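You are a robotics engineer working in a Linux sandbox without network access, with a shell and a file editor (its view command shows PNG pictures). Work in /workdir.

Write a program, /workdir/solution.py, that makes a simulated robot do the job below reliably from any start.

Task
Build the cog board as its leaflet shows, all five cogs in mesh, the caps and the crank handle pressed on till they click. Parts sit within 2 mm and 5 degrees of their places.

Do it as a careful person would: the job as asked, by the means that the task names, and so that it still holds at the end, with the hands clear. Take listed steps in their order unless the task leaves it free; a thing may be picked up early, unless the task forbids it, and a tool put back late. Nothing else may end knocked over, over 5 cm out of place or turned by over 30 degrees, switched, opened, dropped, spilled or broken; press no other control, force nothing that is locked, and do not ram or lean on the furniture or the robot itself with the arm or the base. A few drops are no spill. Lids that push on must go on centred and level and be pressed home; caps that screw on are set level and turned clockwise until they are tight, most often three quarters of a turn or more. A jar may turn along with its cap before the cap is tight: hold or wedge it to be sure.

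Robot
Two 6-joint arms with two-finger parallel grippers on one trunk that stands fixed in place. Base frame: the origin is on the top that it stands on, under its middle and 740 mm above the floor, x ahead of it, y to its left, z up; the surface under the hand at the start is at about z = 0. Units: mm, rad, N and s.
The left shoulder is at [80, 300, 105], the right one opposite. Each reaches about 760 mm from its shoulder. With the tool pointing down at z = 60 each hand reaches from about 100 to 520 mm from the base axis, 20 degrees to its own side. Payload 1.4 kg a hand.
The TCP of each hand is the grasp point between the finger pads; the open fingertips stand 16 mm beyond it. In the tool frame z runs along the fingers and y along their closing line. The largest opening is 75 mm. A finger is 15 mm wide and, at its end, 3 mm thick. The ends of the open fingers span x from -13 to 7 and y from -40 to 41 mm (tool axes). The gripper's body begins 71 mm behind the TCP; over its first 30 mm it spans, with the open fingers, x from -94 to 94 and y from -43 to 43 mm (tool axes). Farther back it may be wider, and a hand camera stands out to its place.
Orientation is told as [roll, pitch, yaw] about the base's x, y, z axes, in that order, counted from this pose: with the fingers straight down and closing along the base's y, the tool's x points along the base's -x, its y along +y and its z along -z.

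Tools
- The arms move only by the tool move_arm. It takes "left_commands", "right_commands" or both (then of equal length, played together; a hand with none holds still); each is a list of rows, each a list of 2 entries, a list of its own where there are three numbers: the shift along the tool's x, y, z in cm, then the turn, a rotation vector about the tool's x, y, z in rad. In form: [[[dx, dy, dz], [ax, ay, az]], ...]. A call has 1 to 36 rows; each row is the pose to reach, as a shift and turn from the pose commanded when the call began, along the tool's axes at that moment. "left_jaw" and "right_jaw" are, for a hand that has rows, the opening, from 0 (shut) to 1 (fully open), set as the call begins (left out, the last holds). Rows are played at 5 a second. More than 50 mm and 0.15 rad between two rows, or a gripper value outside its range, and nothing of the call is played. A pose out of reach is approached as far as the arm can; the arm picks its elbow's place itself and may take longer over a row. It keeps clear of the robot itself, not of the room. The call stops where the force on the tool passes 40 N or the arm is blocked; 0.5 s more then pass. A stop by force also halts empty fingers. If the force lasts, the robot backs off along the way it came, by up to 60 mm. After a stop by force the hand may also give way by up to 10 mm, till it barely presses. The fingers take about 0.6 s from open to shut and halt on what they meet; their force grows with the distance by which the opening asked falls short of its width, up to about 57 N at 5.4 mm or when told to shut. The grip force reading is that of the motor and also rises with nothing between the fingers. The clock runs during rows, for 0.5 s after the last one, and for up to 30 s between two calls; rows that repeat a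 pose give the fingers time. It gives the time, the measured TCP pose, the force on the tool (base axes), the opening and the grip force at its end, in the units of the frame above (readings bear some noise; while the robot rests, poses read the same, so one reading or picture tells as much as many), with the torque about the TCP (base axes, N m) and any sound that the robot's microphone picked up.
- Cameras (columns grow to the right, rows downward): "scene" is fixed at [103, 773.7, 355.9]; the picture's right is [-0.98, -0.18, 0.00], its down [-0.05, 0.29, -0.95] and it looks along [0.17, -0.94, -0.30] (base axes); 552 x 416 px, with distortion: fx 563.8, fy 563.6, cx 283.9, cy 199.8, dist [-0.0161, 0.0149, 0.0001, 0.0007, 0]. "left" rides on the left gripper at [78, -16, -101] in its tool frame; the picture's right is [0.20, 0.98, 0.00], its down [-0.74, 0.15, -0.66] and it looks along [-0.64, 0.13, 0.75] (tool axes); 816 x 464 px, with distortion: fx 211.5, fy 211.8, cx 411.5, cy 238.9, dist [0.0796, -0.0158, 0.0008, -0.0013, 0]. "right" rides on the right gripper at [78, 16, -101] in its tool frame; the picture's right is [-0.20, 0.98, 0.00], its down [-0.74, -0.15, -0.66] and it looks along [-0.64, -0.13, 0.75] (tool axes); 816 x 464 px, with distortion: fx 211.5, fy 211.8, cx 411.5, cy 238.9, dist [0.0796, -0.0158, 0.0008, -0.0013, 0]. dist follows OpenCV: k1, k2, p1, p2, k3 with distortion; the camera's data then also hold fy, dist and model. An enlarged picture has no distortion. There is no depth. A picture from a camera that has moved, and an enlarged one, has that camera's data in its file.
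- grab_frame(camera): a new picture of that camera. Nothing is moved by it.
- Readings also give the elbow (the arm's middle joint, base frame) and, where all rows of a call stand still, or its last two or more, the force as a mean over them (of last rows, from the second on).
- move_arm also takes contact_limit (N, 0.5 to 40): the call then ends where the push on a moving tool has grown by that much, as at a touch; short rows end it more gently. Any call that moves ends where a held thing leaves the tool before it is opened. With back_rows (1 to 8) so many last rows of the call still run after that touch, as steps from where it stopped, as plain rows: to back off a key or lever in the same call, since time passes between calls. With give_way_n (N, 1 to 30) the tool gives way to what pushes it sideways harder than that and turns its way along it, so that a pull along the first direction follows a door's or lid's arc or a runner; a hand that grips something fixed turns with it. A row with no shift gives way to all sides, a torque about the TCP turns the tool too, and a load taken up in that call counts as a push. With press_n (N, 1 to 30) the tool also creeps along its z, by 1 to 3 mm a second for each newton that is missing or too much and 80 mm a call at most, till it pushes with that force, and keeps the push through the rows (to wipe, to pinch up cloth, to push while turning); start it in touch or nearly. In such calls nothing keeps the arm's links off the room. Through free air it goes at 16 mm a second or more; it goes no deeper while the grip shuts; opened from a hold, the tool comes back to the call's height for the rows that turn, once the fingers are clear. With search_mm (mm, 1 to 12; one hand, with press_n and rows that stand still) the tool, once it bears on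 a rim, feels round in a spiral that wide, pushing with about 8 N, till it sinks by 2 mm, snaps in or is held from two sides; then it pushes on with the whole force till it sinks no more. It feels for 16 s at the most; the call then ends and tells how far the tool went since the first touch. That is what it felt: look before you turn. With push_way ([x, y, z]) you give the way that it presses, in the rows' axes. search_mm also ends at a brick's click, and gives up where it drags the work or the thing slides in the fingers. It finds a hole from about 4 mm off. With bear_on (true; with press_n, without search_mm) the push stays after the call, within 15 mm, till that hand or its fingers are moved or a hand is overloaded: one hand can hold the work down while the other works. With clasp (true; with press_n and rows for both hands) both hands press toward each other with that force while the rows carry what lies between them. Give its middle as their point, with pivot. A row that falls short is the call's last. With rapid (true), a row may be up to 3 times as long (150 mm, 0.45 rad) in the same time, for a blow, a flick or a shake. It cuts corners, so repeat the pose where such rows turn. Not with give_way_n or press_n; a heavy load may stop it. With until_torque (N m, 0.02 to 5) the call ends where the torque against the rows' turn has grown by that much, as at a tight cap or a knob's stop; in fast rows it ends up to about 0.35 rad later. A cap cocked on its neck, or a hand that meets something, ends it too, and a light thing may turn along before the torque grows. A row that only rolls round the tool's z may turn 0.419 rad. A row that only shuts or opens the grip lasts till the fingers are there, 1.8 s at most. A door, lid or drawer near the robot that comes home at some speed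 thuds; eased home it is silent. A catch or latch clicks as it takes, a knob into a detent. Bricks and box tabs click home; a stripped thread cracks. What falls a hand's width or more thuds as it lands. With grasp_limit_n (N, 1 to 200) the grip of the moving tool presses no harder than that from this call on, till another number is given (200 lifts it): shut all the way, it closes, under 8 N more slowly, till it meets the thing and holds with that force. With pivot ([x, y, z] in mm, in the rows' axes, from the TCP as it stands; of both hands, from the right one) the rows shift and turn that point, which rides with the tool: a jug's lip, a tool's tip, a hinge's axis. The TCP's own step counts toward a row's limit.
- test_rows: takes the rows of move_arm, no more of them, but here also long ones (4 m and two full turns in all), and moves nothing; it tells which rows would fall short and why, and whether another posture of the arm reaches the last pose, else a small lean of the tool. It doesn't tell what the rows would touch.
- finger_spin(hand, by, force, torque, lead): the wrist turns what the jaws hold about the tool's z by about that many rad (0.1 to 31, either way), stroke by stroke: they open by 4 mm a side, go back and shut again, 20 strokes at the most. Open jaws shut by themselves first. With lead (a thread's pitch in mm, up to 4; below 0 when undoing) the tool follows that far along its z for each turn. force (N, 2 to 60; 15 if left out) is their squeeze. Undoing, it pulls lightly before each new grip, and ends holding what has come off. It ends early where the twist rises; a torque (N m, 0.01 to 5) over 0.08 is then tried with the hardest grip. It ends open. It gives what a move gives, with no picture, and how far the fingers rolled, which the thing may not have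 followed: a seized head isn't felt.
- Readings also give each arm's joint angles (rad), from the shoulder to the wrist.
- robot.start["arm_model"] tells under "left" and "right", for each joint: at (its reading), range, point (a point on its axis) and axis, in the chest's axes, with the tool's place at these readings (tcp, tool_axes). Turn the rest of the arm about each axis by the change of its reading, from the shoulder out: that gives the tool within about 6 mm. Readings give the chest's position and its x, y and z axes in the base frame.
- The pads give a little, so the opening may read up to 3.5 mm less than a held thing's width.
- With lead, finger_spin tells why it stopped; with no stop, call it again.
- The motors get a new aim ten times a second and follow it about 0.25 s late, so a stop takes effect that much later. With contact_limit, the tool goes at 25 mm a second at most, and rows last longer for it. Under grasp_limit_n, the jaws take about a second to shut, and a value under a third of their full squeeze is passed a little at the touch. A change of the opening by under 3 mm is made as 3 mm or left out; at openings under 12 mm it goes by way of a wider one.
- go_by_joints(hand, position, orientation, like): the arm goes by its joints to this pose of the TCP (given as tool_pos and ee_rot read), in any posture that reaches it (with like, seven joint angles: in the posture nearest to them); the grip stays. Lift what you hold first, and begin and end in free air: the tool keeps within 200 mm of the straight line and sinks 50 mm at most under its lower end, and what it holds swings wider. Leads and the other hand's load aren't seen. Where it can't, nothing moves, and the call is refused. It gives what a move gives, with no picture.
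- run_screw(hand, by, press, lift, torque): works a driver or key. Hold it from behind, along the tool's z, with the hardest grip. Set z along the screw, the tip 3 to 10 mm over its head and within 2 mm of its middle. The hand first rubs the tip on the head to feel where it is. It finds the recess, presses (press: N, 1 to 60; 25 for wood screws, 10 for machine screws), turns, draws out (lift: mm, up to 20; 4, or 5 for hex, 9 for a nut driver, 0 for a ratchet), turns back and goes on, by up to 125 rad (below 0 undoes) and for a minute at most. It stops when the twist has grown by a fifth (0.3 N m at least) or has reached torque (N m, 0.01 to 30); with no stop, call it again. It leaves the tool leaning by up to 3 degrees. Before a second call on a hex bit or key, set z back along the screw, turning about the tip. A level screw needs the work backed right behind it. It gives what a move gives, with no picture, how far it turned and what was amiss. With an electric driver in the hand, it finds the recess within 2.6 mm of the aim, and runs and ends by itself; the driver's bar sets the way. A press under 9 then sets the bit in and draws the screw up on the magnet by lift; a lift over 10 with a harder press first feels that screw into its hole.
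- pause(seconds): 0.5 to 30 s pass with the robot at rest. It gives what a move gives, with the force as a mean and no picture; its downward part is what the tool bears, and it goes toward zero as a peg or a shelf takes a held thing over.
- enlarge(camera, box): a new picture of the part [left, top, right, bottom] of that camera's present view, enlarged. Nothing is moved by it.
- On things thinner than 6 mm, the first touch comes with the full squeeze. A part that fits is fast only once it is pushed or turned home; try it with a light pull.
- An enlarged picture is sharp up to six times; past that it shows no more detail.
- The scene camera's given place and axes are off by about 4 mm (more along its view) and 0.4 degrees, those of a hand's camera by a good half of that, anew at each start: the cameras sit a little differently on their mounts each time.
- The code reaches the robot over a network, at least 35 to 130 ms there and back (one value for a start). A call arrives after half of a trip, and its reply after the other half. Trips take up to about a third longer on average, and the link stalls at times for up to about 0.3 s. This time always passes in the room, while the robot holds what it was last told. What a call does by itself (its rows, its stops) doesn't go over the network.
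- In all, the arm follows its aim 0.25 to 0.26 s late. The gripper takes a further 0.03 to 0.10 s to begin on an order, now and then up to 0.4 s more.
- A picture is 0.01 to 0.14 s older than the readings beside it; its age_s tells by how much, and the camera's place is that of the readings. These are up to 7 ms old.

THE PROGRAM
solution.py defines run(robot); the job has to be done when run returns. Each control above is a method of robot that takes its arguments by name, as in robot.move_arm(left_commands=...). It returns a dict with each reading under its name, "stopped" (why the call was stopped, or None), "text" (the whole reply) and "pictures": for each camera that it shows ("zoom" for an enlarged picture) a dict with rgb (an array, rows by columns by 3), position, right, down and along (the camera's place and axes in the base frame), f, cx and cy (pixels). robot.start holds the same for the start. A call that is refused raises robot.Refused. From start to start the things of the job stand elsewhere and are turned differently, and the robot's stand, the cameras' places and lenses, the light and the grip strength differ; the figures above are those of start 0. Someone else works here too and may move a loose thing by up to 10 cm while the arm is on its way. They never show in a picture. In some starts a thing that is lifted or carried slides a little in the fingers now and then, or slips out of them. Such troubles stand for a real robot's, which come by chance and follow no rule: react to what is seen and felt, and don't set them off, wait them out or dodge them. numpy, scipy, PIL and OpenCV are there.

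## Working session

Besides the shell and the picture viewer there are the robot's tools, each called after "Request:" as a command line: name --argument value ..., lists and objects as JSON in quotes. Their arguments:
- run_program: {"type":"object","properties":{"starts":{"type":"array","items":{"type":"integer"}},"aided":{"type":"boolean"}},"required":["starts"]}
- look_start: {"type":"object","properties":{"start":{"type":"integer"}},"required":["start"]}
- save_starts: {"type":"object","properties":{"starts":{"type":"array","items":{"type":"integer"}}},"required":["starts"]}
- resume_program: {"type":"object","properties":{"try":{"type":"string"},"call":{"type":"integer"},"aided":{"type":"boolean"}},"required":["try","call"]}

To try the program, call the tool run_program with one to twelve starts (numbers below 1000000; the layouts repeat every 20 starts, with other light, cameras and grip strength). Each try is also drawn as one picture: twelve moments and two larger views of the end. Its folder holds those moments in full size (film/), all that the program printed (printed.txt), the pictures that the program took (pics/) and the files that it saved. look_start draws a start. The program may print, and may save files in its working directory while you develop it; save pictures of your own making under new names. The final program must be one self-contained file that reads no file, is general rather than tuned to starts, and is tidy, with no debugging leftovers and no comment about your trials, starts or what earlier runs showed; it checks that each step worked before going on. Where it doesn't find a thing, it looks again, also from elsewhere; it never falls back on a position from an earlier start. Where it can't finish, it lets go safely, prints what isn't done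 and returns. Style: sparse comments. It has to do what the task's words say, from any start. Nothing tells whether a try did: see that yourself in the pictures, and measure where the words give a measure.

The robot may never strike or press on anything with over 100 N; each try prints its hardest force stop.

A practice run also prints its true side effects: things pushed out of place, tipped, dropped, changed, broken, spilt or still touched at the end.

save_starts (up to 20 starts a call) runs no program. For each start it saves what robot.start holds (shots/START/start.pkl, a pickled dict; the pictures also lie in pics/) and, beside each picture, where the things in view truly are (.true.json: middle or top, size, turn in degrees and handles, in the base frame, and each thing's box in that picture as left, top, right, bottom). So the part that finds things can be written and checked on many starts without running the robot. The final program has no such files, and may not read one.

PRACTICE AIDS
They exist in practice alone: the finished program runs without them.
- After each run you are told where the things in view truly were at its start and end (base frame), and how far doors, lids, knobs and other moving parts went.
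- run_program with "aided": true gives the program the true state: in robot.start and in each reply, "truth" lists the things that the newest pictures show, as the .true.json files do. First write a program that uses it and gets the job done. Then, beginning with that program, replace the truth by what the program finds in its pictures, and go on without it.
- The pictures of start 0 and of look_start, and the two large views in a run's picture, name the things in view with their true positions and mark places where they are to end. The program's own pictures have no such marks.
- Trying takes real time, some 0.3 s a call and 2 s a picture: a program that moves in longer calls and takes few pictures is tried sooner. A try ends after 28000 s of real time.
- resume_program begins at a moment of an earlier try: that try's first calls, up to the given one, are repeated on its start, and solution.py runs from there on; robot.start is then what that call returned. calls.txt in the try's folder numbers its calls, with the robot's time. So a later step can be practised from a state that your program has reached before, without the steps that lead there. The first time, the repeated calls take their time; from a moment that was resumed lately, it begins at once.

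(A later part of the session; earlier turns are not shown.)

```bash
cd /workdir && cat src/c_arm.py
```

```text
# ---------------------------------------------------------------- arms

STIFFNESS = np.array([80, 80, 80, 10, 10, 10]) * 1e3
FRICTION = np.array([5, 17, 13, 12, 9, 11]) * 1e-3
BACKLASH = np.array([2.6, 1.2, 0.4, 0.9, 1.6, 1.5]) * 1e-3
STICK = np.array([3, 5, 3.5, 3, 3, 3.5]) * 1e-3
SUBSETS = [np.flatnonzero([n >> j & 1 for j in range(6)]) for n in range(1, 64)]

# Errors of an arm's readings: joint offsets, sag, tool, base, and what is left at the present pose.
ERROR_MEAN = np.r_[np.zeros(6), -0.01, -0.003, -0.025, -0.03, np.zeros(17)]
ERROR_SPREAD = np.r_[[0.04] * 6, 0.01, 0.01, 0.015, 0.015, [1.5] * 3, [0.01] * 3, [40.0] * 3, 0.005, 0.005,
                     [0.5] * 3, [0.002] * 3]
DRIFT = slice(21, 27)


class Setback(Exception):
    """A step did not work and has to be taken up again."""


class Arm:
    """Drives one arm joint by joint, making up for friction."""

    def __init__(self, robot, side):
        self.robot, self.side = robot, side
        self.sign = 1 if side == "left" else -1
        self.base = np.array([60.0, 300.0 * self.sign, 105.0])
        self.error = ERROR_MEAN.copy()
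        self.lag = np.array([FRICTION, FRICTION])
        self.slack = np.zeros(6)
        self.q = self.aim = None
        self.snapped = False
        self.read(robot.start)
        picture = robot.start["pictures"][side]
        self.mount = self.told_mount = inv(self.reading) @ camera_pose(picture)
        self.mount_doubt = np.diag([2.0] * 3 + [0.004] * 3) ** 2
        self.gain = white_balance(picture)
        self.looked_from = self.reading
        self.load = self.grasp = None

    def read(self, reply):
        a = np.array(reply[self.side + "_joint angles"])
        R = Rotation.from_euler("xyz", reply[self.side + "_ee_rot"]).as_matrix() @ DOWN
        self.width, self.text = reply[self.side + "_width"], reply["text"]
        self.snapped |= "snap" in self.text or "click" in self.text
        self.force = np.array(reply[self.side + "_ft_force"])
        self.arrive(pose(reply[self.side + "_tool_pos"], R),
                    np.r_[-self.sign * a[0], a[1], a[3], a[4], self.sign * (a[5] - PI / 2), self.sign * a[6]])

    def arrive(self, reading, rough):
        q = inverse(self.base, reading)
        q = rough if q is None else q
        if self.q is not None:
            self.slack = np.clip(self.slack + q - self.q, -BACKLASH, BACKLASH)
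        self.q, self.reading = q, reading

    def model(self, q, error=None):
        """Where the tool truly is at these joint angles."""
        e = self.error if error is None else error
        T, J = forward(self.base, q), jacobian(self.base, q)
        weight = (J[2] + np.cross(J[3:].T, T[:3, :3] @ [-40, 0, -120])[:, 2]) / 300
        T = forward(self.base, q + e[:6] + np.r_[0, e[6:10], 0] * weight) @ nudge(np.eye(4), e[10:16])
        stand = pose(self.base + e[16:19], rot([e[19], e[20], 0])) @ pose(-self.base)
        return nudge(stand @ T, e[DRIFT])

    @property
    def joints(self):
        return self.q - self.slack

    @property
    def tool(self):
        return self.model(self.joints)

    @property
    def camera(self):
        return self.tool @ self.mount

    def solve(self, T):
        q = self.joints
        for _ in range(3):
            q = inverse(self.base, forward(self.base, q) @ inv(self.model(q)) @ T)
            if q is None:
                return None
        return q if (q > LOW).all() and (q < HIGH).all() else None

    def sync(self):
        """Makes the commanded pose a known one."""
        q = np.clip(self.q, LOW, HIGH)
        T = forward(self.base, q)
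        angles = Rotation.from_matrix(T[:3, :3] @ DOWN).as_euler("xyz")
        self.read(self.robot.go_by_joints(hand=self.side, position=T[:3, 3].tolist(), orientation=angles.tolist()))
        self.aim = q

    def rows(self, poses):
        start = inv(forward(self.base, self.aim))
        return [[((start @ T)[:3, 3] / 10).tolist(), between(np.eye(4), start @ T)[3:].tolist()] for T in poses]

    def play(self, aims, jaw=None):
        steps = [self.aim]
        for aim in aims:
            d = between(forward(self.base, steps[-1]), forward(self.base, aim))
            n = int(max(norm(d[:3]) / 45, norm(d[3:]) / 0.14)) + 1
            steps += list(np.linspace(steps[-1], aim, n + 1)[1:])
        for k in range(1, len(steps), 36):
            part = steps[k:k + 36]
            order = {self.side + "_commands": self.rows([forward(self.base, q) for q in part])}
            if jaw is not None:
                order[self.side + "_jaw"] = min(jaw / 75, 1.0)
            reply = self.robot.move_arm(**order)
            self.aim = part[-1]
            self.read(reply)
            trace(self, reply, part)  #dbg
            if reply["stopped"]:
                self.back_off()
                raise Setback("the %s arm was stopped: %s" % (self.side, reply["stopped"]))

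    def back_off(self):
        up = self.reading[2, :3] * np.clip(110 - self.reading[2, 3], 0, 50) / 10
        rows = [[(up * k / 4).tolist(), [0, 0, 0]] for k in range(1, 5)]
        self.read(self.robot.move_arm(**{self.side + "_commands": rows}))
        self.sync()

    def can_reach(self, postures):
        rows = self.rows([forward(self.base, q) for q in postures])
        return "short" not in self.robot.test_rows(**{self.side + "_commands": rows})["text"]

    def ahead(self, way):
        return np.where(way > 0, self.lag[0], -self.lag[1]) * (way != 0)

    def follow(self, path, jaw=None, free=True):
        """Runs through joint angles, each joint led by its friction."""
        way, mark, turned, aims = np.zeros(6), self.joints, self.q, []
        for q in path:
            moves = np.abs(q - mark) > 0.003
            new = np.where(moves, np.sign(q - mark), way)
            turned, way, mark = np.where(new != way, mark, turned), new, np.where(moves, q, mark)
            aims.append(q + self.ahead(way) + np.where(way == 0, self.slack, way * BACKLASH))
        self.play(aims + aims[-1:], jaw)
        moved = (self.q - turned) * way > 0.012
        self.slack = np.where(moved, way * BACKLASH, self.slack)
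        if not free:
            return
        lag = self.aim - self.q
        if (np.abs(lag) > FRICTION + 0.035).any():
            self.back_off()
            raise Setback("the %s arm fell short of its aim" % self.side)
        for j in np.flatnonzero(moved & (lag * way > 0)):
            self.lag[int(way[j] < 0), j] += 0.25 * (abs(lag[j]) - self.lag[int(way[j] < 0), j])

    def path(self, q0, q1, step=30.0):
        """Joint angles along an arc round the arm's base."""
        A, B = forward(self.base, q0), forward(self.base, q1)
        a, b = A[:3, 3] - self.base, B[:3, 3] - self.base
        swing = wrap(np.arctan2(b[1], b[0]) - np.arctan2(a[1], a[0]))
        b = rot([0, 0, -swing]) @ b
        length = np.hypot(norm(b - a), swing * max(norm(a[:2]), norm(b[:2])))
        n = int(max(length / step, np.abs(q1 - q0).max() / 0.13)) + 1
        out = []
        for s in np.arange(1, n + 1) / n:
            plain = q0 + (q1 - q0) * s
            T = forward(self.base, plain)
            T[:3, 3] = self.base + rot([0, 0, swing * s]) @ (a + (b - a) * s)
            q = inverse(self.base, T)
            out.append(plain if q is None else np.clip(q, LOW, HIGH))
        return out

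    def above(self, q, height):
        """The posture over q with the tool at least that high, drawn in if it must be."""
        T = self.model(q)
        inward = np.r_[self.base[:2] - T[:2, 3], 0]
        if T[2, 3] >= height:
            return q
        for shift in (0, 10, 20, 35, 50, 70):
            for tilt in (0, 0.1, 0.25):
                turn = np.cross(inward, [0, 0, -tilt]) / norm(inward)
                found = self.solve(nudge(raised(T, height - T[2, 3]), np.r_[inward / norm(inward) * shift, turn]))
                if found is not None:
                    return found
        raise Setback("the %s arm cannot rise here" % self.side)

    def goal(self, T):
        q = self.solve(T)
        if q is None:
            raise Setback("out of the %s arm's reach" % self.side)
        return q

    def line(self, T, jaw=None, step=15.0):
        self.follow(self.path(self.joints, self.goal(T), step), jaw)

    def travel(self, T, height, jaw=None):
        """Up to a safe height, over, and down to T."""
        end = self.goal(T)
        stops = [self.joints, self.above(self.joints, height), self.above(end, height), end]
        path = []
        for q0, q1, step in zip(stops, stops[1:], (20, 35, 20)):
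            if q0 is not q1 and np.abs(q1 - q0).max() > 0.002:
                path += self.path(q0, q1, step) + [q1]
        self.follow(path or [end], jaw)

    def grip(self, width):
        self.play([self.q] * 4, width)

    def settle(self, goal, point, tolerance, later=()):
        """Inches single joints till a point of the tool is where it would be at goal.

        Joints in `later` are left alone and counted as if they were there already.
        """
        later = list(later)
        target = forward(self.base, goal) @ pose(point)
        J = jacobian(self.base, goal)
        J[:3] += np.cross(J[3:].T, target[:3, 3] - forward(self.base, goal)[:3, 3]).T
        J /= np.array(tolerance)[:, None]
        scatter = ((J * STICK) ** 2).sum(0)
        last = np.zeros(6)
        for attempt in range(12):
            off = goal - self.joints
            off[later] = 0
            miss = J @ off
            if miss @ miss < 1.5 + 0.25 * attempt:
                break
            options = []
            for subset in SUBSETS:
                if not set(subset) & set(later):
                    move = np.zeros(6)
                    move[subset] = np.linalg.lstsq(J[:, subset], miss, rcond=None)[0]
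                    options.append((((miss - J @ move) ** 2).sum() + 0.3 * scatter[subset].sum(), move))
            move = min(options, key=lambda option: option[0])[1]
            way = np.sign(move)
            lead = self.ahead(way) * np.clip(0.6 + 25 * np.abs(move), 0, 1)
            lead = np.where(way == last, way * np.maximum(way * lead, way * (self.aim - self.q)), lead)
            self.play([self.q + lead + np.where(way == last, 0.7, 1) * move])
            last = way

    def lean_on(self, force):
        """Joint offsets that make the tool push down with this force."""
        return jacobian(self.base, self.q).T @ [0, 0, -force, 0, 0, 0] / STIFFNESS


class Tracker:
    """Kalman filter over both arms' errors and the board's pose."""

    def __init__(self, arms):
        n = len(ERROR_MEAN)
        self.arms, self.board = arms, None
        self.slots = {arm: np.arange(k * n, (k + 1) * n) for k, arm in enumerate(arms)}
        self.P = np.diag(np.r_[np.tile(ERROR_SPREAD, 2), np.ones(6)] ** 2)
        for arm in arms:
            self.anchor(arm)

    def anchor(self, arm):
        """Ties the model down: where an arm rests at first, its tool is about where it is read."""
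        k, here = np.ix_(self.slots[arm], self.slots[arm]), arm.tool[:3, 3]
        H = np.array([arm.model(arm.q, arm.error + 1e-4 * d)[:3, 3] - here for d in np.eye(len(arm.error))]).T / 1e-4
        gain = self.P[k] @ H.T @ np.linalg.inv(H @ self.P[k] @ H.T + 4.0 ** 2 * np.eye(3))
        arm.error += gain @ (arm.reading[:3, 3] - here)
        self.P[k] -= gain @ H @ self.P[k]

    def loosen_board(self, shift, turn):
        self.P[-6:, -6:] += np.diag([shift, shift, 0, 0, 0, turn]) ** 2

    def reset_board(self, T):
        self.board = spin(heading(T), [T[0, 3], T[1, 3], 0])
        self.P[-6:], self.P[:, -6:] = 0, 0
        self.P[-6:, -6:] = np.diag([25, 25, 0.1, 0.0005, 0.0005, 0.15]) ** 2

    def arm_moved(self, arm):
        d = between(arm.looked_from, arm.reading)
        keep = np.exp(-(norm(d[:3]) + 150 * norm(d[3:]) + 3) / 80)
        arm.looked_from = arm.reading
        arm.error[DRIFT] *= keep
        k = self.slots[arm][DRIFT]
        self.P[k] *= keep
        self.P[:, k] *= keep
        self.P[k, k] += (1 - keep ** 2) * ERROR_SPREAD[DRIFT] ** 2

    def predict(self, arm, joints):
        """The board in the camera's frame, its sensitivity to the state, and its covariance."""
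        def seen(d):
            return inv(arm.model(joints, arm.error + d[:-6]) @ arm.mount) @ nudge(self.board, d[-6:])

        k = np.r_[self.slots[arm], -6:0]
        T = seen(np.zeros(len(k)))
        H = np.zeros((6, len(self.P)))
        H[:, k] = np.array([between(T, seen(1e-4 * d)) for d in np.eye(len(k))]).T / 1e-4
        return T, H, H @ self.P @ H.T

    def update(self, arm, joints, H, covariance, fit):
        gain = self.P @ H.T @ np.linalg.inv(covariance)
        for _ in range(4):
            d = gain @ between(inv(arm.model(joints) @ arm.mount) @ self.board, fit.pose)
            self.board = nudge(self.board, d[-6:])
            for each in self.arms:
                each.error += d[self.slots[each]]
        self.P -= gain @ (covariance - fit.covariance) @ gain.T
        self.P = (self.P + self.P.T) / 2
```

```bash
cd /workdir && cat src/d_eyes.py
```

```text
# ---------------------------------------------------------------- what is where

class Thing:
    """A loose part as last seen."""

    def __init__(self, kind, T, score):
        self.kind, self.pose, self.score = kind, T, score


class Seat:
    """A place on the board; `pose` is that of the part in it, in the board's frame."""

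    def __init__(self, kind, peg, level, entry):
        self.kind, self.peg, self.level, self.entry = kind, peg, level, entry
        self.name = kind.name if kind is not CAP else "cap over the " + COGS[peg].name
        self.pose = None


class Scene:
    """Keeps track of the board and the parts through the hand cameras."""

    def __init__(self, robot, arms):
        self.robot, self.arms = robot, arms
        self.tracker = Tracker(arms)
        self.pegs, self.peg_doubt = None, None
        self.things, self.overviews = [], []
        self.seats = [Seat(kind, k, BOARD_TOP, STUD_TOP) for k, kind in enumerate(COGS)]
        self.seats += [Seat(CAP, k, SHOULDER, STUD_TOP) for k in range(5)]
        self.seats.append(Seat(HANDLE, 0, BOARD_TOP + 12, BOARD_TOP + PIN_TOP))

    @property
    def board(self):
        return self.tracker.board

    def filled(self):
        return [seat for seat in self.seats if seat.pose is not None]

    def ground(self, p):
        on_board = self.board is not None and (np.abs(apply(inv(self.board), p)[:2]) < BOARD_HALF).all()
        return BOARD_TOP if on_board else 2.0

    def goal(self, seat):
        """Where a seat's part belongs on the board; cogs turned to mesh, the crank as in the leaflet."""
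        if seat.kind is HANDLE:
            return pose(np.r_[apply(self.seats[0].pose, [CRANK, 0, 0])[:2], seat.level])
        phase = -PI / 2
        if seat.kind.teeth and seat.peg:
            mate = self.seats[seat.peg - 1]
            dx, dy = self.pegs[seat.peg] - self.pegs[mate.peg]
            line = np.arctan2(dy, dx)
            phase = line + PI + (PI - wrap(heading(mate.pose) - line, 2 * PI / mate.kind.teeth) * mate.kind.teeth) / seat.kind.teeth
        return spin(phase, np.r_[self.pegs[seat.peg], seat.level])

    # pictures

    def wide(self, arm):
        return self.take(arm, self.robot.grab_frame(camera=arm.side)["pictures"][arm.side])

    def zoom(self, arm, centre, radius):
        """An enlarged picture of a ball round a point of the room."""
        lens = self.robot.start["pictures"][arm.side]
        X = apply(inv(arm.camera), centre)
        x = X[:2] / max(X[2], 30)
        u = x * (1 + lens["dist"][0] * min(x @ x, 2)) * lens["f"] + [lens["cx"], lens["cy"]]
        size = np.array(lens["rgb"].shape[1::-1])
        half = size / 2 / np.clip(size[1] / 2 / (radius * lens["f"] / max(X[2], 30) * np.sqrt(1 + x @ x)), 1.5, 5)
        u = np.clip(u, half, size - half)
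        box = [int(v) for v in np.r_[np.ceil(u - half), u + half]]
        return self.take(arm, self.robot.enlarge(camera=arm.side, box=box)["pictures"]["zoom"])

    def take(self, arm, picture):
        arm.arrive(camera_pose(picture) @ inv(arm.told_mount), arm.q)
        self.tracker.arm_moved(arm)
        return View(picture, arm.gain)

    def blockers(self, arm, board=None, but=None):
        """Convex bodies that may hide things from this camera."""
        tool = inv(arm.mount)
        out = [(planes, tool @ T) for planes, T in hand_hulls(arm.width)]
        if arm.load is not None and but is not arm:
            out += [(planes, tool @ arm.grasp) for planes in arm.load.hulls]
        if self.board is not None:
            board = inv(arm.camera) @ self.board if board is None else board
            out += [(planes, board @ seat.pose) for seat in self.filled() if seat is not but for planes in seat.kind.hulls]
        return out

    def covered(self, arm, view):
        mask = hand_mask(view, inv(arm.mount), arm.width)
        if arm.load is not None:
            mask |= arm.load.mesh.mask(view, inv(arm.mount) @ arm.grasp)
        return mask

    def calibrate(self, arm, view):
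        """Corrects the camera's place on the hand from the fingers' outline."""
        T = inv(arm.mount)
        roots = hull([(x, y, z) for x in (-100, 8) for y in (-90, 90) for z in (-70, -38)])
        fit = Fit([view], [(Mesh(*[solid[1:] for solid in fingers(arm.width)]), "dark")], T, arm.mount_doubt,
                  [(roots, T)], [6, 4, 2.5, 1.5, 1, 0.7])
        note("mount", arm.side, fit.quality, fit.seen, between(arm.told_mount, inv(fit.pose)))  #dbg
        snap("mount", [view], [(Mesh(*fingers(arm.width)), fit.pose)])  #dbg
        if fit.quality > 0.4:
            arm.mount, arm.mount_doubt = inv(fit.pose), fit.covariance + np.diag([0.3] * 3 + [0] * 3) ** 2

    # the board

    def fit_board(self, arm, views):
        T, H, covariance = self.tracker.predict(arm, arm.joints)
        doubt = np.sqrt(np.trace(covariance[:3, :3]) + 200 ** 2 * np.trace(covariance[3:, 3:]))
        reaches = [r for r in (28, 20, 14, 10, 6, 3.5, 2, 1.2, 0.8) if r < max(2.5 * doubt, 7)]
        layers = BOARD + ([] if self.pegs is None else [(Mesh(*[lathe(PEG, p, 20) for p in self.pegs]), None)])
        fit = Fit(views, layers, T, covariance, self.blockers(arm, T), reaches)
        share = (fit.agree + 3) / (fit.seen + 3)
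        fit.good = (fit.agree[0] > 60 and share[0] > 0.7 and share[1] > 0.3 and share[-1] > 0.3 and fit.surprise < 9
                    and np.trace(fit.covariance[:3, :3]) < 3 ** 2)
        fit.accept = lambda: self.tracker.update(arm, arm.joints, H, covariance, fit)
        note("board", arm.side, fit.good, fit.agree, fit.seen, "doubt %.1f surprise %.1f" % (doubt, fit.surprise), np.sqrt(np.diag(fit.covariance))[:3])  #dbg
        return fit

    def see_board(self, arm, views):
        """Updates the board's pose, searching for it anew if it is not where it was."""
        tracker = self.tracker
        before = tracker.board, tracker.P.copy()
        fit = None
        if self.board is not None:
            for shift in (0.2, 5):
                tracker.loosen_board(shift, shift / 150)
                fit = self.fit_board(arm, views)
                if fit.good:
                    break
        if fit is None or not fit.good:
            tries = []
            for T in guess_board(views[0], arm.camera, self.covered(arm, views[0])):
                tracker.reset_board(T)
                fit = self.fit_board(arm, views)
                if fit.good and (fit.agree[1] > 15 or fit.agree[2:].sum() > 80):
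                    tries.append((fit, tracker.board))
            if not tries:
                tracker.board, tracker.P = before
                snap("noboard", views, [] if fit is None else [(m, fit.pose) for m, _ in BOARD])  #dbg
                return False
            fit, tracker.board = max(tries, key=lambda t: 2 * t[0].agree.sum() - t[0].seen.sum())
        fit.accept()
        if self.pegs is not None:
            self.refine_pegs(views, fit.pose, self.blockers(arm))
        return True

    def refine_pegs(self, views, board, blockers):
        found = np.zeros(5, bool)
        for k, peg in enumerate(self.pegs):
            T = board @ pose(np.r_[peg, 0])
            fit = Fit(views, [(PEG_MESH, None)], T, spread(T, [1, 1, 0.05, 1e-4, 1e-4, 1e-4]), blockers, [2, 1.2, 0.8])
            if fit.agree[0] > 15 and fit.quality > 0.5:
                axes = board[:3, :2]
                noise = np.linalg.inv(axes.T @ fit.information[:3, :3] @ axes + 0.1 * np.eye(2)) + 0.2 ** 2 * np.eye(2)
                doubt = self.peg_doubt[k] + 0.2 ** 2 * np.eye(2)
                gain = doubt @ np.linalg.inv(doubt + noise)
                self.pegs[k] = peg + gain @ ((inv(board) @ fit.pose)[:2, 3] - peg)
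                self.peg_doubt[k], found[k] = doubt - gain @ doubt, True
        return found

    def measure_pegs(self, shots):
        """Finds the pegs in enlarged pictures of the board; true if all five are confirmed."""
        self.pegs = find_pegs([shot[:3] for shot in shots])
        self.peg_doubt = np.array([np.eye(2)] * 5)
        found = sum(self.refine_pegs([view], T, blockers).astype(int) for view, T, _, blockers in shots)
        links = norm(np.diff(self.pegs, axis=0), axis=1)
        note("pegs", self.pegs.ravel(), links, found)  #dbg
        for view, T, _, blockers in shots: snap("pegs", [view], [(PEG_MESH, T @ pose(np.r_[p, 0])) for p in self.pegs])  #dbg
        if found.min() < 2 or np.abs(links - LINKS_BETWEEN_PEGS).max() > 1.5:
            self.pegs = None
        return self.pegs is not None

    # the parts

    def spot_things(self, view, camera, covered, kinds):
        for seat in self.filled():
            covered = covered | cv2.dilate(seat.kind.mesh.mask(view, inv(camera) @ self.board @ seat.pose), np.ones((5, 5), np.uint8))
        for kind in kinds:
            for score, T in find_parts(view, camera, covered, kind, self.ground):
                same = [t for t in self.things if t.kind is kind and norm(t.pose[:2, 3] - T[:2, 3]) < 28]
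                if not same:
                    self.things.append(Thing(kind, T, score))
                elif score > same[0].score:
                    same[0].pose, same[0].score = T, score

    def wanted(self, kind):
        return sum(seat.kind is kind and seat.pose is None for seat in self.seats)

    def best(self, kind):
        """The likeliest sightings, as many as there are such parts left."""
        found = sorted((t for t in self.things if t.kind is kind), key=lambda t: -t.score)
        return found[:self.wanted(kind)]

    def measure(self, arm, views, kind, T, sigma, reaches, but=None):
        """Fits a part near the pose T of the room; gives the fit and the pose."""
        T = inv(arm.camera) @ T
        fit = Fit(views, kind.layers, T, spread(T, sigma), self.blockers(arm, but=but), reaches)
        snap(kind.colour, views, [(kind.mesh, fit.pose)], self.blockers(arm, but=but))  #dbg
        note("measure", kind.name, "%.2f" % fit.quality, fit.seen, (arm.camera @ fit.pose)[:3, 3], "lean %.1f" % np.degrees(lean(arm.camera @ fit.pose)), np.sqrt(np.diag(fit.covariance))[:3])  #dbg
        return fit, arm.camera @ fit.pose

    def see_thing(self, arm, thing):
        """Looks closely at a loose part and updates its pose; false if it is not about."""
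        kind = thing.kind
        view = self.wide(arm)
        others = [t for t in self.things if t is not thing and t.kind is kind]
        found = [(norm(T[:2, 3] - thing.pose[:2, 3]) - 60 * score, T)
                 for score, T in find_parts(view, arm.camera, self.covered(arm, view), kind, self.ground)
                 if norm(T[:2, 3] - thing.pose[:2, 3]) < 140 and not self.seated_at(kind, T)]
        for _, T in sorted(found, key=lambda f: f[0])[:2]:
            close = self.zoom(arm, apply(T, [0, 0, kind.height / 2]), max(kind.radius, kind.height / 2) + 14)
            again = [S for _, S in find_parts(close, arm.camera, self.covered(arm, close), kind, self.ground)
                     if norm(S[:2, 3] - T[:2, 3]) < 12]
            fit, T = self.measure(arm, [close], kind, (again + [T])[0], [5, 5, 4, 0.015, 0.015, 0.1], [4, 2.5, 1.5, 1, 0.7])
            if fit.quality > 0.65:
                pinned = turn_to_pin(close, fit.pose) if kind is COGS[0] else None
                thing.pose, thing.score = T if pinned is None else arm.camera @ pinned, 1 + fit.quality
                self.things = [t for t in self.things if t not in others or norm(t.pose[:2, 3] - T[:2, 3]) > 20]
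                return True
        self.things.remove(thing)
        self.spot_things(view, arm.camera, self.covered(arm, view), [kind])
        return False

    def seated_at(self, kind, T):
        return any(seat.kind is kind and norm((self.board @ seat.pose)[:2, 3] - T[:2, 3]) < 45 for seat in self.filled())

    def see_load(self, arm, views):
        """Updates how the part sits in the fingers."""
        kind, tool = arm.load, inv(arm.mount)
        start = arm.grasp.copy()
        start[1, 3] = 0
        for loose, reaches in ((1, [3, 2, 1.2, 0.8, 0.6]), (3, [9, 6, 4, 2.5, 1.5, 1, 0.6])):
            sigma = np.array([1.2 * loose, 0.5, 1.2 * loose, 0.008, 0.015 * loose ** 2, 0.03 * loose])
            fit = Fit(views, kind.layers, tool @ start, spread(tool, sigma), self.blockers(arm, but=arm), reaches, margin=0.6)
            note("load", kind.name, "%.2f" % fit.quality, fit.seen, "surprise %.1f" % fit.surprise, between(arm.grasp, arm.mount @ fit.pose) * [1, 1, 1, 57, 57, 57], np.sqrt(np.diag(fit.covariance))[:3])  #dbg
            if fit.quality > 0.7 and fit.surprise < 4:
                break
        snap("load", views, [(kind.mesh, fit.pose)], self.blockers(arm, but=arm))  #dbg
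        if fit.quality > 0.55:
            arm.grasp = arm.mount @ fit.pose
        return fit.quality > 0.55

    def see_seat(self, arm, views, seat):
        """Measures the part in a seat; true if it is down and level. A cog's turn is updated."""
        fit, T = self.measure(arm, views, seat.kind, self.board @ seat.pose,
                              [0.6, 0.6, 2, 0.02, 0.02, 0.1], [3.5, 2, 1.2, 0.8], but=seat)
        T = inv(self.board) @ T
        off = T[:3, 3] - self.goal(seat)[:3, 3]
        note("seat", seat.name, off, "lean %.1f turn %.1f" % (np.degrees(lean(T)), np.degrees(wrap(heading(T) - heading(seat.pose)))))  #dbg
        good = fit.quality > 0.55 and norm(off[:2]) < 2 and abs(off[2]) < 1.6 and lean(T) < 0.07
        if good:
            seat.pose = spin(heading(T), np.r_[T[:2, 3], seat.level])
        return good
```

```bash
cd /workdir && cat src/e_job.py; cat src/z_debug.py
```

```text
# ---------------------------------------------------------------- the job

CLEAR = 88.0
TILTS = (0.0, 0.15, 0.3, 0.42, -0.2, -0.4, -0.55)
YAWS = np.arange(24) * PI / 12


def stance(kind, p, yaw, tilt):
    """The tool's pose when it holds an upright part that stands at p."""
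    rise = kind.tips + 6.3 * np.cos(tilt) + 6.4 * abs(np.sin(tilt))
    return tool_pose(np.add(p, [0, 0, rise]), yaw, tilt) @ pose([0, 0, -9])


def hand_points(width):
    """Points over the fingers, half open and shut on the part, the gripper's body and the camera."""
    points = []
    for solid in fingers(width) + fingers(width + 10):
        for upper, lower, n in zip(solid, solid[1:], (2, 5, 8)):
            points += [upper + (lower - upper) * (k + 1) / n for k in range(n)]
    points.append([(x, y, -71) for x in np.linspace(-94, 94, 13) for y in np.linspace(-43, 43, 7)])
    points.append([(x, y, -85) for x in (85, 105) for y in (-35, 0, 35)])
    return np.vstack(points)


class Job:
    def __init__(self, robot):
        self.arms = [Arm(robot, "left"), Arm(robot, "right")]
        self.scene = Scene(robot, self.arms)
        self.hands = {kind: hand_points(kind.width) for kind in KINDS}
        self.parked = set()
        self.far = 0.0

    # moving about

    def use(self, arm):
        for other in self.arms:
            if other is not arm:
                self.park(other)
        self.parked.discard(arm)

    def station(self, arm, inward, jaw=None):
        """A high viewpoint near the arm's base, swung that many degrees toward the middle."""
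        yaw = -arm.sign * np.radians(inward)
        p = np.r_[arm.base[:2] + 205 * np.array([np.cos(yaw), np.sin(yaw)]), 140]
        arm.travel(tool_pose(p, yaw), self.height(arm), jaw)

    def park(self, arm):
        if arm not in self.parked:
            self.station(arm, -15)
            self.parked.add(arm)

    def height(self, arm):
        """Tool height at which the fingers and their load clear everything."""
        return CLEAR + (TIP + 5 if arm.load is None else max(norm(arm.grasp[:3, 3]), TIP))

    # looking round

    def overview(self, arm, inward, shots=None):
        scene = self.scene
        self.use(arm)
        self.station(arm, inward, 75 if arm.load is None else None)
        view = scene.wide(arm)
        seen = scene.see_board(arm, [view])
        scene.overviews.append((arm, arm.joints, view, scene.covered(arm, view)))
        if seen and shots is not None:
            self.study_board(arm, view, shots)

    def study_board(self, arm, view, shots):
        scene = self.scene
        close = scene.zoom(arm, apply(scene.board, [0, -10, 30]), 85)
        if scene.see_board(arm, [view, close]):
            shots.append((close, inv(arm.camera) @ scene.board, scene.covered(arm, close), scene.blockers(arm)))

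    def list_things(self):
        scene = self.scene
        scene.things = []
        for arm, joints, view, covered in scene.overviews:
            scene.spot_things(view, arm.model(joints) @ arm.mount, covered, [k for k in KINDS if scene.wanted(k)])
        note("things", " | ".join("%s %.2f %d %d" % (t.kind.colour[:3], t.score, *t.pose[:2, 3]) for t in scene.things if t.score > 0.6))  #dbg
        return all(sum(t.score > 0.7 for t in scene.best(kind)) == scene.wanted(kind) for kind in KINDS)

    def survey(self):
        scene, shots = self.scene, []
        for arm in self.arms:
            arm.sync()
            self.station(arm, -15, 75)
            self.parked.add(arm)
        for arm in self.arms:
            scene.calibrate(arm, scene.wide(arm))
            arm.grip(30)
            scene.calibrate(arm, scene.zoom(arm, apply(arm.tool, [0, 0, 0]), 32))
            for inward in (55, 20, -15):
                self.overview(arm, inward, shots)
            self.parked.add(arm)
        for inward in (-55, 80, 0, 40):
            for arm in self.arms[::-1]:
                if scene.board is None or not self.list_things():
                    self.overview(arm, inward, shots)
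        if scene.board is None:
            raise Setback("the board was not found")
        self.list_things()
        self.far = max([t.pose[0, 3] for kind in KINDS for t in scene.best(kind)] + [scene.board[0, 3] + 100])
        for y, turn in ((50, 0.4), (-70, -0.4), (50, -0.4), (-70, 0.4), (0, 0)):
            if shots and scene.measure_pegs(shots):
                return
            p = apply(scene.board, [0, y, 125])
            arm = min(self.arms, key=lambda a: norm(p - a.base))
            yaw = np.arctan2(*(p - arm.base)[1::-1]) + turn
            self.use(arm)
            arm.travel(arm.model(arm.above(arm.goal(tool_pose(p * [1, 1, 0.3], yaw, 0.1)), 125)), 125, 75)
            view = scene.wide(arm)
            if scene.see_board(arm, [view]):
                self.study_board(arm, view, shots)
        raise Setback("the pegs were not found")

    def search(self, kind, near):
        """Looks round again, nearest arm first, till a part of this kind shows."""
        scene = self.scene
        scene.overviews = []
        for inwards in ((55, 20, -15), (-55, 80, 0, 40)):
            for arm in sorted(self.arms, key=lambda a: abs(a.base[1] - near)):
                for inward in inwards:
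                    self.overview(arm, inward)
                    _, _, view, covered = scene.overviews[-1]
                    scene.spot_things(view, arm.camera, covered, [kind])
                    if any(t.score > 0.7 for t in scene.best(kind)):
                        return
        if not scene.best(kind):
            raise Setback("no %s was found" % kind.name)

    # planning

    def obstacles(self, but=None):
        """Upright cylinders (x, y, radius, top) round everything known."""
        scene = self.scene
        parts = [(t.kind, t.pose) for kind in KINDS for t in scene.best(kind) if t is not but]
        parts += [(seat.kind, scene.board @ seat.pose) for seat in scene.filled() if seat is not but]
        out = [(*apply(T, [x, 0, 0])[:2], r, T[2, 3] + top) for kind, T in parts for x, r, _, top in kind.bulk]
        out += [(*apply(scene.board, np.r_[peg, 0])[:2], 5, STUD_TOP + 3) for peg in scene.pegs]
        return np.array(out + [(0, 0, 55, 600)])

    def strain(self, arm, kind, T, part, obstacles, lift):
        """How awkward it is to hold the tool at T, on a part at that pose, and `lift` above; inf if impossible."""
        cost = 0.0
        for h in (lift, 0):
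            q = inverse(arm.base, raised(T, h))
            if q is None:
                return np.inf
            room = np.minimum(q - arm.error[:6] - LOW, HIGH - q + arm.error[:6]).min()
            if room < 0.06 or q[2] < 0.55:
                return np.inf
            cost += 3 * max(0.25 - room, 0) + 1.5 * max(0.95 - q[2], 0)
        points = apply(T, self.hands[kind])
        apart = norm(obstacles[:, :2] - part[:2, 3], axis=1)
        near = obstacles[(apart > 4) & (apart < 200)]
        gaps = np.maximum(norm(points[:, None, :2] - near[:, :2], axis=2) - near[:, 2], points[:, 2:] - near[:, 3] + 1)
        local = apply(inv(self.scene.board), points)
        gap = min(gaps.min(initial=99), np.maximum((np.abs(local[:, :2]) - BOARD_HALF).max(1), local[:, 2] - BOARD_TOP + 3).min(),
                  points[np.abs(self.hands[kind][:, 0]) > 20, 2].min() - 9)
        for x, r, _, top in kind.bulk[2:]:
            gap = min(gap, np.maximum(norm(points[:, :2] - apply(part, [x, 0, 0])[:2], axis=1) - r,
                                      points[:, 2] - part[2, 3] - top).min() + 2)
        if gap < 2:
            return np.inf
        wrist = forward(arm.base, q, True)[1][3]
        ahead = max(points[:, 0].max(), apply(wrist, [0, 0, 74])[0] + 70 * abs(np.cos(q[0])), wrist[0, 3] + 45)
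        crowding = 110 - norm(apply(T, [85, 0, -95])[:2] - arm.base[:2])
        return (cost + 0.25 * q[5] ** 2 + 0.25 * max(7 - gap, 0) + max(ahead - self.far - 60, 0) / 12
                + max(crowding, 0) / 25 + 2.5 * lean(T @ pose(R=DOWN)) ** 2 + norm(T[:2, 3] - arm.base[:2]) / 500)

    def grips(self, arm, kind, part, tilt, obstacles, lift, shift=0.0):
        if norm(part[:2, 3] - arm.base[:2]) > 560:
            return np.full(len(YAWS), np.inf)
        return np.array([self.strain(arm, kind, stance(kind, part[:3, 3], yaw + shift, tilt), part, obstacles, lift)
                         for yaw in YAWS]) + 3 * max(-tilt, 0)

    def routes(self, thing, goal, lift, exact=False):
        """(cost, arm, yaw, tilt) of the ways to take a thing so that the same grip can put it at goal."""
        kind, obstacles = thing.kind, self.obstacles(thing)
        out = []
        for arm in self.arms:
            for tilt in TILTS:
                take = self.grips(arm, kind, thing.pose, tilt, obstacles, 30)
                if np.isfinite(take).any() and goal is not None:
                    put = self.grips(arm, kind, goal, tilt, obstacles, lift, heading(goal) - heading(thing.pose))
                    roomy = np.maximum(put, np.roll(put, 1)) if kind.teeth else put
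                    take = take + (np.minimum(put, roomy.min() + 8) if exact else roomy.min())
                out += [(cost, arm, yaw, tilt) for cost, yaw in zip(take, YAWS) if np.isfinite(cost)]
        return sorted(out, key=lambda route: route[0])

    def first_route(self, thing, routes):
        """The best route that keeps clear of the robot itself."""
        for route in routes[:40]:
            _, arm, yaw, tilt = route
            p = thing.pose[:3, 3]
            inward = np.r_[arm.base[:2] - p[:2], 0]
            if norm(inward) > 210:
                return route
            T = stance(thing.kind, p + 5 * inward / norm(inward), yaw, tilt)
            postures = [arm.solve(raised(T, h)) for h in (CLEAR - p[2], 30, 0)]
            if all(q is not None for q in postures) and arm.can_reach(postures):
                return route
        return None

    def free_spot(self, thing, arm, tilt, goal, lift):
        """Bare ground where this arm can leave the thing and some arm can take it on to goal."""
        scene, kind = self.scene, thing.kind
        spots = np.mgrid[110:420:20, -300:301:20, 2:3].reshape(3, -1).T.astype(float)
        obstacles = self.obstacles(thing)
        room = kind.radius + 22
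        ok = (norm(spots[:, None, :2] - obstacles[:, :2], axis=2) - obstacles[:, 2]).min(1) > room + 8
        ok &= (np.abs(apply(inv(scene.board), spots)[:, :2]) - BOARD_HALF).max(1) > room
        disc = np.vstack([ring(r, 0, n=40) for r in np.linspace(2, kind.radius + 12, 14)])
        bare = np.zeros(len(spots), bool)
        for looker, joints, view, covered in scene.overviews:
            u = view.pixels(apply(inv(looker.model(joints) @ looker.mount), spots[:, None] + disc))
            image = cv2.GaussianBlur(np.log(view.image + 20), (0, 0), 0.8)
            edge = np.sqrt((cv2.Sobel(image, -1, 1, 0) ** 2 + cv2.Sobel(image, -1, 0, 1) ** 2).sum(2)) / 8 > 0.045
            bare |= (view.inside(u, 2) & (pick(view.valid & (1 - covered) & ~edge, u) > 0)).all(1)
        spots = spots[ok & bare]
        worst = np.max([np.abs(norm(spots[:, :2] - a.base[:2], axis=1) - 300) for a in self.arms], 0)
        options = []
        for p in spots[np.argsort(worst)][:24:3]:
            here = self.grips(arm, kind, pose(p), tilt, obstacles, 30).min()
            if np.isfinite(here):
                onward = self.routes(Thing(kind, pose(p), 0), goal, lift)
                options += [(here + route[0], p) for route in onward[:1]]
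        if not options:
            raise Setback("no free place to hand the %s over" % kind.name)
        return min(options, key=lambda option: option[0])[1]

    def best_turn(self, arm, goal, lift, exact=False):
        """The goal turned about its axis so that the load goes there most easily."""
        kind, obstacles = arm.load, self.obstacles()
        turns = [goal @ spin(2 * PI * k / (kind.teeth or 36)) for k in range(kind.teeth or 36)]
        costs = [self.strain(arm, kind, T @ inv(arm.grasp), T, obstacles, lift) + 8 * (exact and k > 0)
                 for k, T in enumerate(turns)]
        note("turn", np.argmin(costs), "%.1f" % min(costs))  #dbg
        return 2 * PI * np.argmin(costs) / len(turns) if np.isfinite(min(costs)) else None

    # handling

    def fetch(self, thing, goal, lift, exact):
        """Picks a thing up; gives the arm and, if it cannot go on to goal, a spot to leave the thing at."""
        scene, kind = self.scene, thing.kind
        for _ in range(4):
            route = self.first_route(thing, self.routes(thing, goal, lift, exact))
            direct = route is not None and route[0] < 14
            if not direct:
                route = self.first_route(thing, self.routes(thing, None, lift))
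            if route is None:
                scene.things.remove(thing)
                raise Setback("the %s is out of reach" % kind.name)
            _, arm, yaw, tilt = route
            note("route", kind.name, direct, "%.1f" % route[0], arm.side, "%.0f" % np.degrees(yaw), tilt, thing.pose[:3, 3])  #dbg
            self.use(arm)
            before = thing.pose
            over = arm.above(arm.goal(stance(kind, before[:3, 3], yaw, tilt)), self.height(arm))
            arm.travel(arm.model(over), self.height(arm), kind.width + 14)
            if not scene.see_thing(arm, thing):
                raise Setback("the %s is not where it was" % kind.name)
            moved = between(before, thing.pose)
            if norm(moved[:2]) < 12 and not (exact and abs(moved[5]) > 0.15):
                break
        else:
            raise Setback("the %s keeps moving" % kind.name)
        spot = None if direct else self.free_spot(thing, arm, tilt, goal, lift)
        self.take(arm, thing, yaw, tilt)
        return arm, spot

    def take(self, arm, thing, yaw, tilt):
        scene, kind = self.scene, thing.kind
        T = stance(kind, thing.pose[:3, 3], yaw, tilt)
        arm.travel(raised(T, 5), T[2, 3] + kind.height - kind.tips + 12)
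        view = scene.zoom(arm, apply(thing.pose, [0, 0, kind.height / 2]), max(kind.radius, kind.height / 2) + 10)
        fit, P = scene.measure(arm, [view], kind, thing.pose, [1.5, 1.5, 1.5, 0.01, 0.01, 0.03], [3.5, 2, 1.2, 0.7])
        if fit.quality < 0.55:
            raise Setback("the %s is not between the fingers" % kind.name)
        thing.pose = P
        T = stance(kind, P[:3, 3], yaw, tilt)
        arm.line(T)
        arm.settle(arm.goal(T), [0, 0, 9], [0.9, 0.9, 1.0, 0.02, 0.02, 0.1])
        grasp = inv(arm.tool) @ P
        arm.grip(0)
        note("grip", kind.name, arm.width, grasp[:3, 3])  #dbg
        if not -4.5 < arm.width - kind.width < 1.5:
            arm.grip(kind.width + 14)
            raise Setback("the grip on the %s failed" % kind.name)
        scene.things.remove(thing)
        arm.load, arm.grasp = kind, grasp

    def lower(self, arm, level):
        """Moves the load straight down to a height; gives how far above it it has stopped."""
        upright = arm.tool @ arm.grasp
        T = raised(spin(heading(upright), upright[:3, 3]), level - upright[2, 3]) @ inv(arm.grasp)
        arm.follow(arm.path(arm.joints, arm.goal(T), 4), free=False)
        left = (arm.tool @ arm.grasp)[2, 3] - level
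        note("lower", "%.1f left %.1f" % (level, left), (inv(self.scene.board) @ arm.tool @ arm.grasp)[:3, 3], "lean %.1f" % np.degrees(lean(arm.tool @ arm.grasp)), arm.force)  #dbg
        return left

    def release(self, arm):
        kind = arm.load
        arm.play([(arm.aim + arm.q) / 2, arm.q])
        arm.grip(kind.width + 10)
        arm.load = None
        T = arm.tool
        arm.travel(arm.model(arm.above(arm.joints, self.height(arm))), T[2, 3] + kind.height - kind.tips + 8)

    def set_down(self, arm, spot):
        kind = arm.load
        turn = self.best_turn(arm, pose(spot), 30)
        if turn is None:
            raise Setback("the %s cannot be set down" % kind.name)
        T = spin(turn, spot + [0, 0, 12])
        arm.travel(T @ inv(arm.grasp), self.height(arm))
        if self.scene.see_load(arm, [self.scene.zoom(arm, apply(arm.tool @ arm.grasp, [0, 0, 12]), kind.radius + 20)]):
            arm.line(T @ inv(arm.grasp))
        self.lower(arm, -1.5)
        self.scene.things.append(Thing(kind, arm.tool @ arm.grasp, 1))
        self.release(arm)

    def sight(self, arm, seat):
        """Measures the board, the load, and the cog that the load has to match."""
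        scene, kind = self.scene, seat.kind
        target = apply(scene.board @ scene.goal(seat), [0, 0, seat.entry - seat.level])
        load = apply(arm.tool @ arm.grasp, [0, 0, 8])
        radius = norm(load - target) / 2 + (kind.radius + 22 if kind.teeth else 45 if kind is HANDLE else 26)
        views = [scene.wide(arm), scene.zoom(arm, (load + target) / 2, radius)]
        if not scene.see_load(arm, views[1:]):
            raise Setback("the %s cannot be made out in the fingers" % kind.name)
        if not scene.see_board(arm, views):
            raise Setback("the board is not in sight")
        if kind is HANDLE or kind.teeth and seat.peg:
            scene.see_seat(arm, views, scene.seats[max(seat.peg - 1, 0)])

    def line_up(self, arm, seat):
        """Brings the load to just over its peg; gives the joint angles at which it has begun to go on."""
        scene, kind = self.scene, seat.kind
        lift = seat.entry - seat.level + 22
        for _ in range(3):
            goal = scene.board @ scene.goal(seat)
            turn = self.best_turn(arm, goal, lift, kind is COGS[0])
            if turn is None:
                raise Setback("the %s cannot be put on as it is held" % kind.name)
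            goal = goal @ spin(turn)
            over = arm.above(arm.goal(goal @ inv(arm.grasp)), self.height(arm))
            arm.travel(arm.model(over), self.height(arm))
            self.sight(arm, seat)
            if norm(between(goal, scene.board @ scene.goal(seat))[:2]) < 15:
                break
        tolerance = [0.7, 0.7, 2, 0.015, 0.015, 0.02] if kind.teeth else [0.35, 0.35, 1.5, 0.015, 0.015, 0.1]
        for attempt in range(5):
            old, goal = goal, scene.board @ scene.goal(seat)
            turn = heading(old) - heading(goal)
            goal = goal @ spin(turn - (wrap(turn, 2 * PI / kind.teeth) if kind.teeth else 0))
            engaged = arm.goal(raised(goal, seat.entry - seat.level - 2) @ inv(arm.grasp))
            ready = arm.model(engaged - np.eye(6)[1] * 11 / norm(goal[:2, 3] - arm.base[:2]))
            miss = between(ready @ arm.grasp, arm.tool @ arm.grasp)
            note("miss", miss * [1, 1, 1, 57, 57, 57])  #dbg
            if norm(miss[:3]) < 5 + attempt:
                arm.settle(engaged, arm.grasp[:3, 3], tolerance, later=[1])
                return engaged
            arm.travel(ready, min(arm.tool[2, 3], ready[2, 3] + 22))
            self.sight(arm, seat)
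        raise Setback("the %s could not be lined up" % kind.name)

    def put_on(self, arm, seat):
        scene, kind = self.scene, seat.kind
        engaged = self.line_up(arm, seat)
        note("peg", scene.goal(seat)[:2, 3], "load", (inv(scene.board) @ arm.tool @ arm.grasp)[:3, 3])  #dbg
        arm.snapped = False
        for _ in range(3):
            dip = np.eye(6)[1] * (engaged[1] - arm.joints[1])
            if dip[1] > 0.003:
                arm.play([arm.q + dip * share + arm.ahead(np.sign(dip)) for share in (0.3, 0.6, 0.9, 1.1, 1.1)])
                note("dipped", (inv(scene.board) @ arm.tool @ arm.grasp)[:3, 3], arm.force)  #dbg
        scene.tracker.loosen_board(1, 0.005)
        if kind.teeth:
            self.slide_down(arm, seat)
        else:
            self.press(arm, seat)
        T = inv(scene.board) @ arm.tool @ arm.grasp
        seat.pose = spin(heading(T), scene.goal(seat)[:3, 3])
        self.release(arm)
        views = [scene.wide(arm), scene.zoom(arm, apply(scene.board @ seat.pose, [0, 0, 12]), kind.radius + 25)]
        if not (scene.see_board(arm, views) and scene.see_seat(arm, views, seat)):
            note("NOT SEATED")  #dbg

    def slide_down(self, arm, seat):
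        for _ in range(12):
            z = (arm.tool @ arm.grasp)[2, 3]
            if z < seat.level + 0.8:
                return
            self.lower(arm, max(z - 8, seat.level - 2))

    def press(self, arm, seat):
        for force in (4, 6, 9, 12, 15, 18, 21, 24):
            arm.play([(arm.aim + arm.q + arm.lean_on(force)) / 2] + [arm.q + arm.lean_on(force)] * 2)
            note("press", force, (inv(self.scene.board) @ arm.tool @ arm.grasp)[:3, 3], "lean %.1f" % np.degrees(lean(arm.tool @ arm.grasp)), arm.force, _extra(arm.text))  #dbg
            if arm.snapped:
                return

    def choose(self, seat):
        """The loose part for a seat; caps go to the pegs in their order across the table."""
        scene = self.scene
        if not any(t.score > 0.6 for t in scene.best(seat.kind)):
            self.search(seat.kind, scene.board[1, 3])
        things = sorted(scene.best(seat.kind), key=lambda t: t.pose[1, 3])
        across = [(scene.board @ scene.goal(s))[1, 3] for s in scene.seats if s.kind is seat.kind and s.pose is None]
        rank = sum(y < (scene.board @ scene.goal(seat))[1, 3] for y in across)
        return things[round(rank * (len(things) - 1) / max(len(across) - 1, 1))]

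    def fill(self, seat):
        scene = self.scene
        lift, exact = seat.entry - seat.level + 22, seat.kind is COGS[0]
        thing = self.choose(seat)
        for _ in range(3):
            arm, spot = self.fetch(thing, scene.board @ scene.goal(seat), lift, exact)
            if spot is None:
                return self.put_on(arm, seat)
            self.set_down(arm, spot)
            thing = scene.things[-1]

    def build(self):
        self.survey()
        for seat in self.scene.seats:
            for attempt in range(3):
                try:
                    note("=====", seat.name)  #dbg
                    self.fill(seat)
                    break
                except Setback as trouble:
                    print(trouble)
                    if any(arm.load for arm in self.arms):
                        raise
            else:
                raise Setback("gave up")
        for arm in self.arms:
            self.park(arm)


def run(robot):
    robot = record(robot)  #dbg
    job = Job(robot)
    try:
        job.build()
    except Setback as trouble:
        print("Not done:", trouble)
    finally:  #dbg
        finish(job)  #dbg


import pickle as _pk, os as _os, time as _tm
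_D = dict(n=0, t=0.0, calls=[], log=[], k=0, save=True, fits=[])
np.set_printoptions(precision=2, suppress=True, linewidth=250)
def note(*a):
    line = "[%d %.0fs] " % (_D["n"], _D["t"]) + " ".join(("%.2f" % x if isinstance(x, float) else str(x)) for x in a)
    if not _D["log"] or line != _D["log"][-1]: _D["log"].append(line)
def _extra(text): return [l for l in text.split("\n") if not l.startswith(("left_", "right_", "chest", "time_s", "left joints", "right joints"))]
def trace(arm, reply, part):
    if _extra(reply["text"]) or reply["stopped"]: note("REPLY", reply["stopped"], _extra(reply["text"]), arm.width)
def snap(name, views, items, blockers=()):
    if not _D["save"]: return
    v = views[-1]; im = np.clip(v.image, 0, 255).astype(np.uint8)[..., ::-1].copy()
    for mesh, T in items:
        P, u, n = mesh.outline(v, T)
        for p in u[~hidden(apply(T, P), blockers, 0.6)]: cv2.circle(im, tuple(int(x) for x in np.round(p * 16)), 10, (255, 0, 255) if name in ("load", "white", "yellow", "green") else (255, 255, 0), -1, cv2.LINE_AA, 4)
    _D["k"] += 1; cv2.imwrite("d%03d_%02d_%s.jpg" % (_D["n"], _D["k"] % 100, name), im, [cv2.IMWRITE_JPEG_QUALITY, 88])
_view_init, _fit_init = View.__init__, Fit.__init__
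def _vi(s, picture, *a, **k):
    s.src = picture.get("src"); _view_init(s, picture, *a, **k)
def _fi(s, views, layers, prior, covariance, blockers, reaches, **k):
    _fit_init(s, views, layers, prior, covariance, blockers, reaches, **k)
    import sys
    f = sys._getframe(1)
    if _D["save"]: _D["fits"].append(dict(n=_D["n"], who=f.f_code.co_name, by=f.f_back.f_code.co_name, views=[v.src for v in views], colours=[c for _, c in layers], meshes=[m.__dict__ for m, _ in layers], prior=prior, cov=covariance, blockers=blockers, reaches=reaches, kw=k, pose=s.pose, quality=s.quality))
View.__init__, Fit.__init__ = _vi, _fi
class record:
    def __init__(s, r): s.r = r; s.start = r.start; s.Refused = r.Refused; _D["start"] = r.start
    def __getattr__(s, name):
        def call(**kw):
            out = getattr(s.r, name)(**kw); _D["n"] += 1; _D["t"] = out.get("time_s", _D["t"])
            keep = {k: v for k, v in out.items() if k != "pictures"}
            for c, p in out.get("pictures", {}).items(): p["src"] = (_D["n"] - 1, c, kw.get("camera"))
            keep["pictures"] = {c: {**{k: v for k, v in p.items() if k != "rgb"}, "png": cv2.imencode(".png", p["rgb"])[1] if _D["save"] else None} for c, p in out.get("pictures", {}).items()}
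            _D["calls"].append((name, kw, keep)); return out
        return call
def finish(job):
    if not _D["save"]: return
    open("log.txt", "w").write("\n".join(_D["log"]) + "\n")
    _pk.dump((_D["start"], _D["calls"]), open("rec.pkl", "wb"))
    _pk.dump(_D["fits"], open("fits.pkl", "wb"))
    print("calls", _D["n"], "cpu %.0f" % _tm.process_time(), "filled", len(job.scene.filled()), "notseated", sum("NOT SEATED" in l for l in _D["log"]))
```

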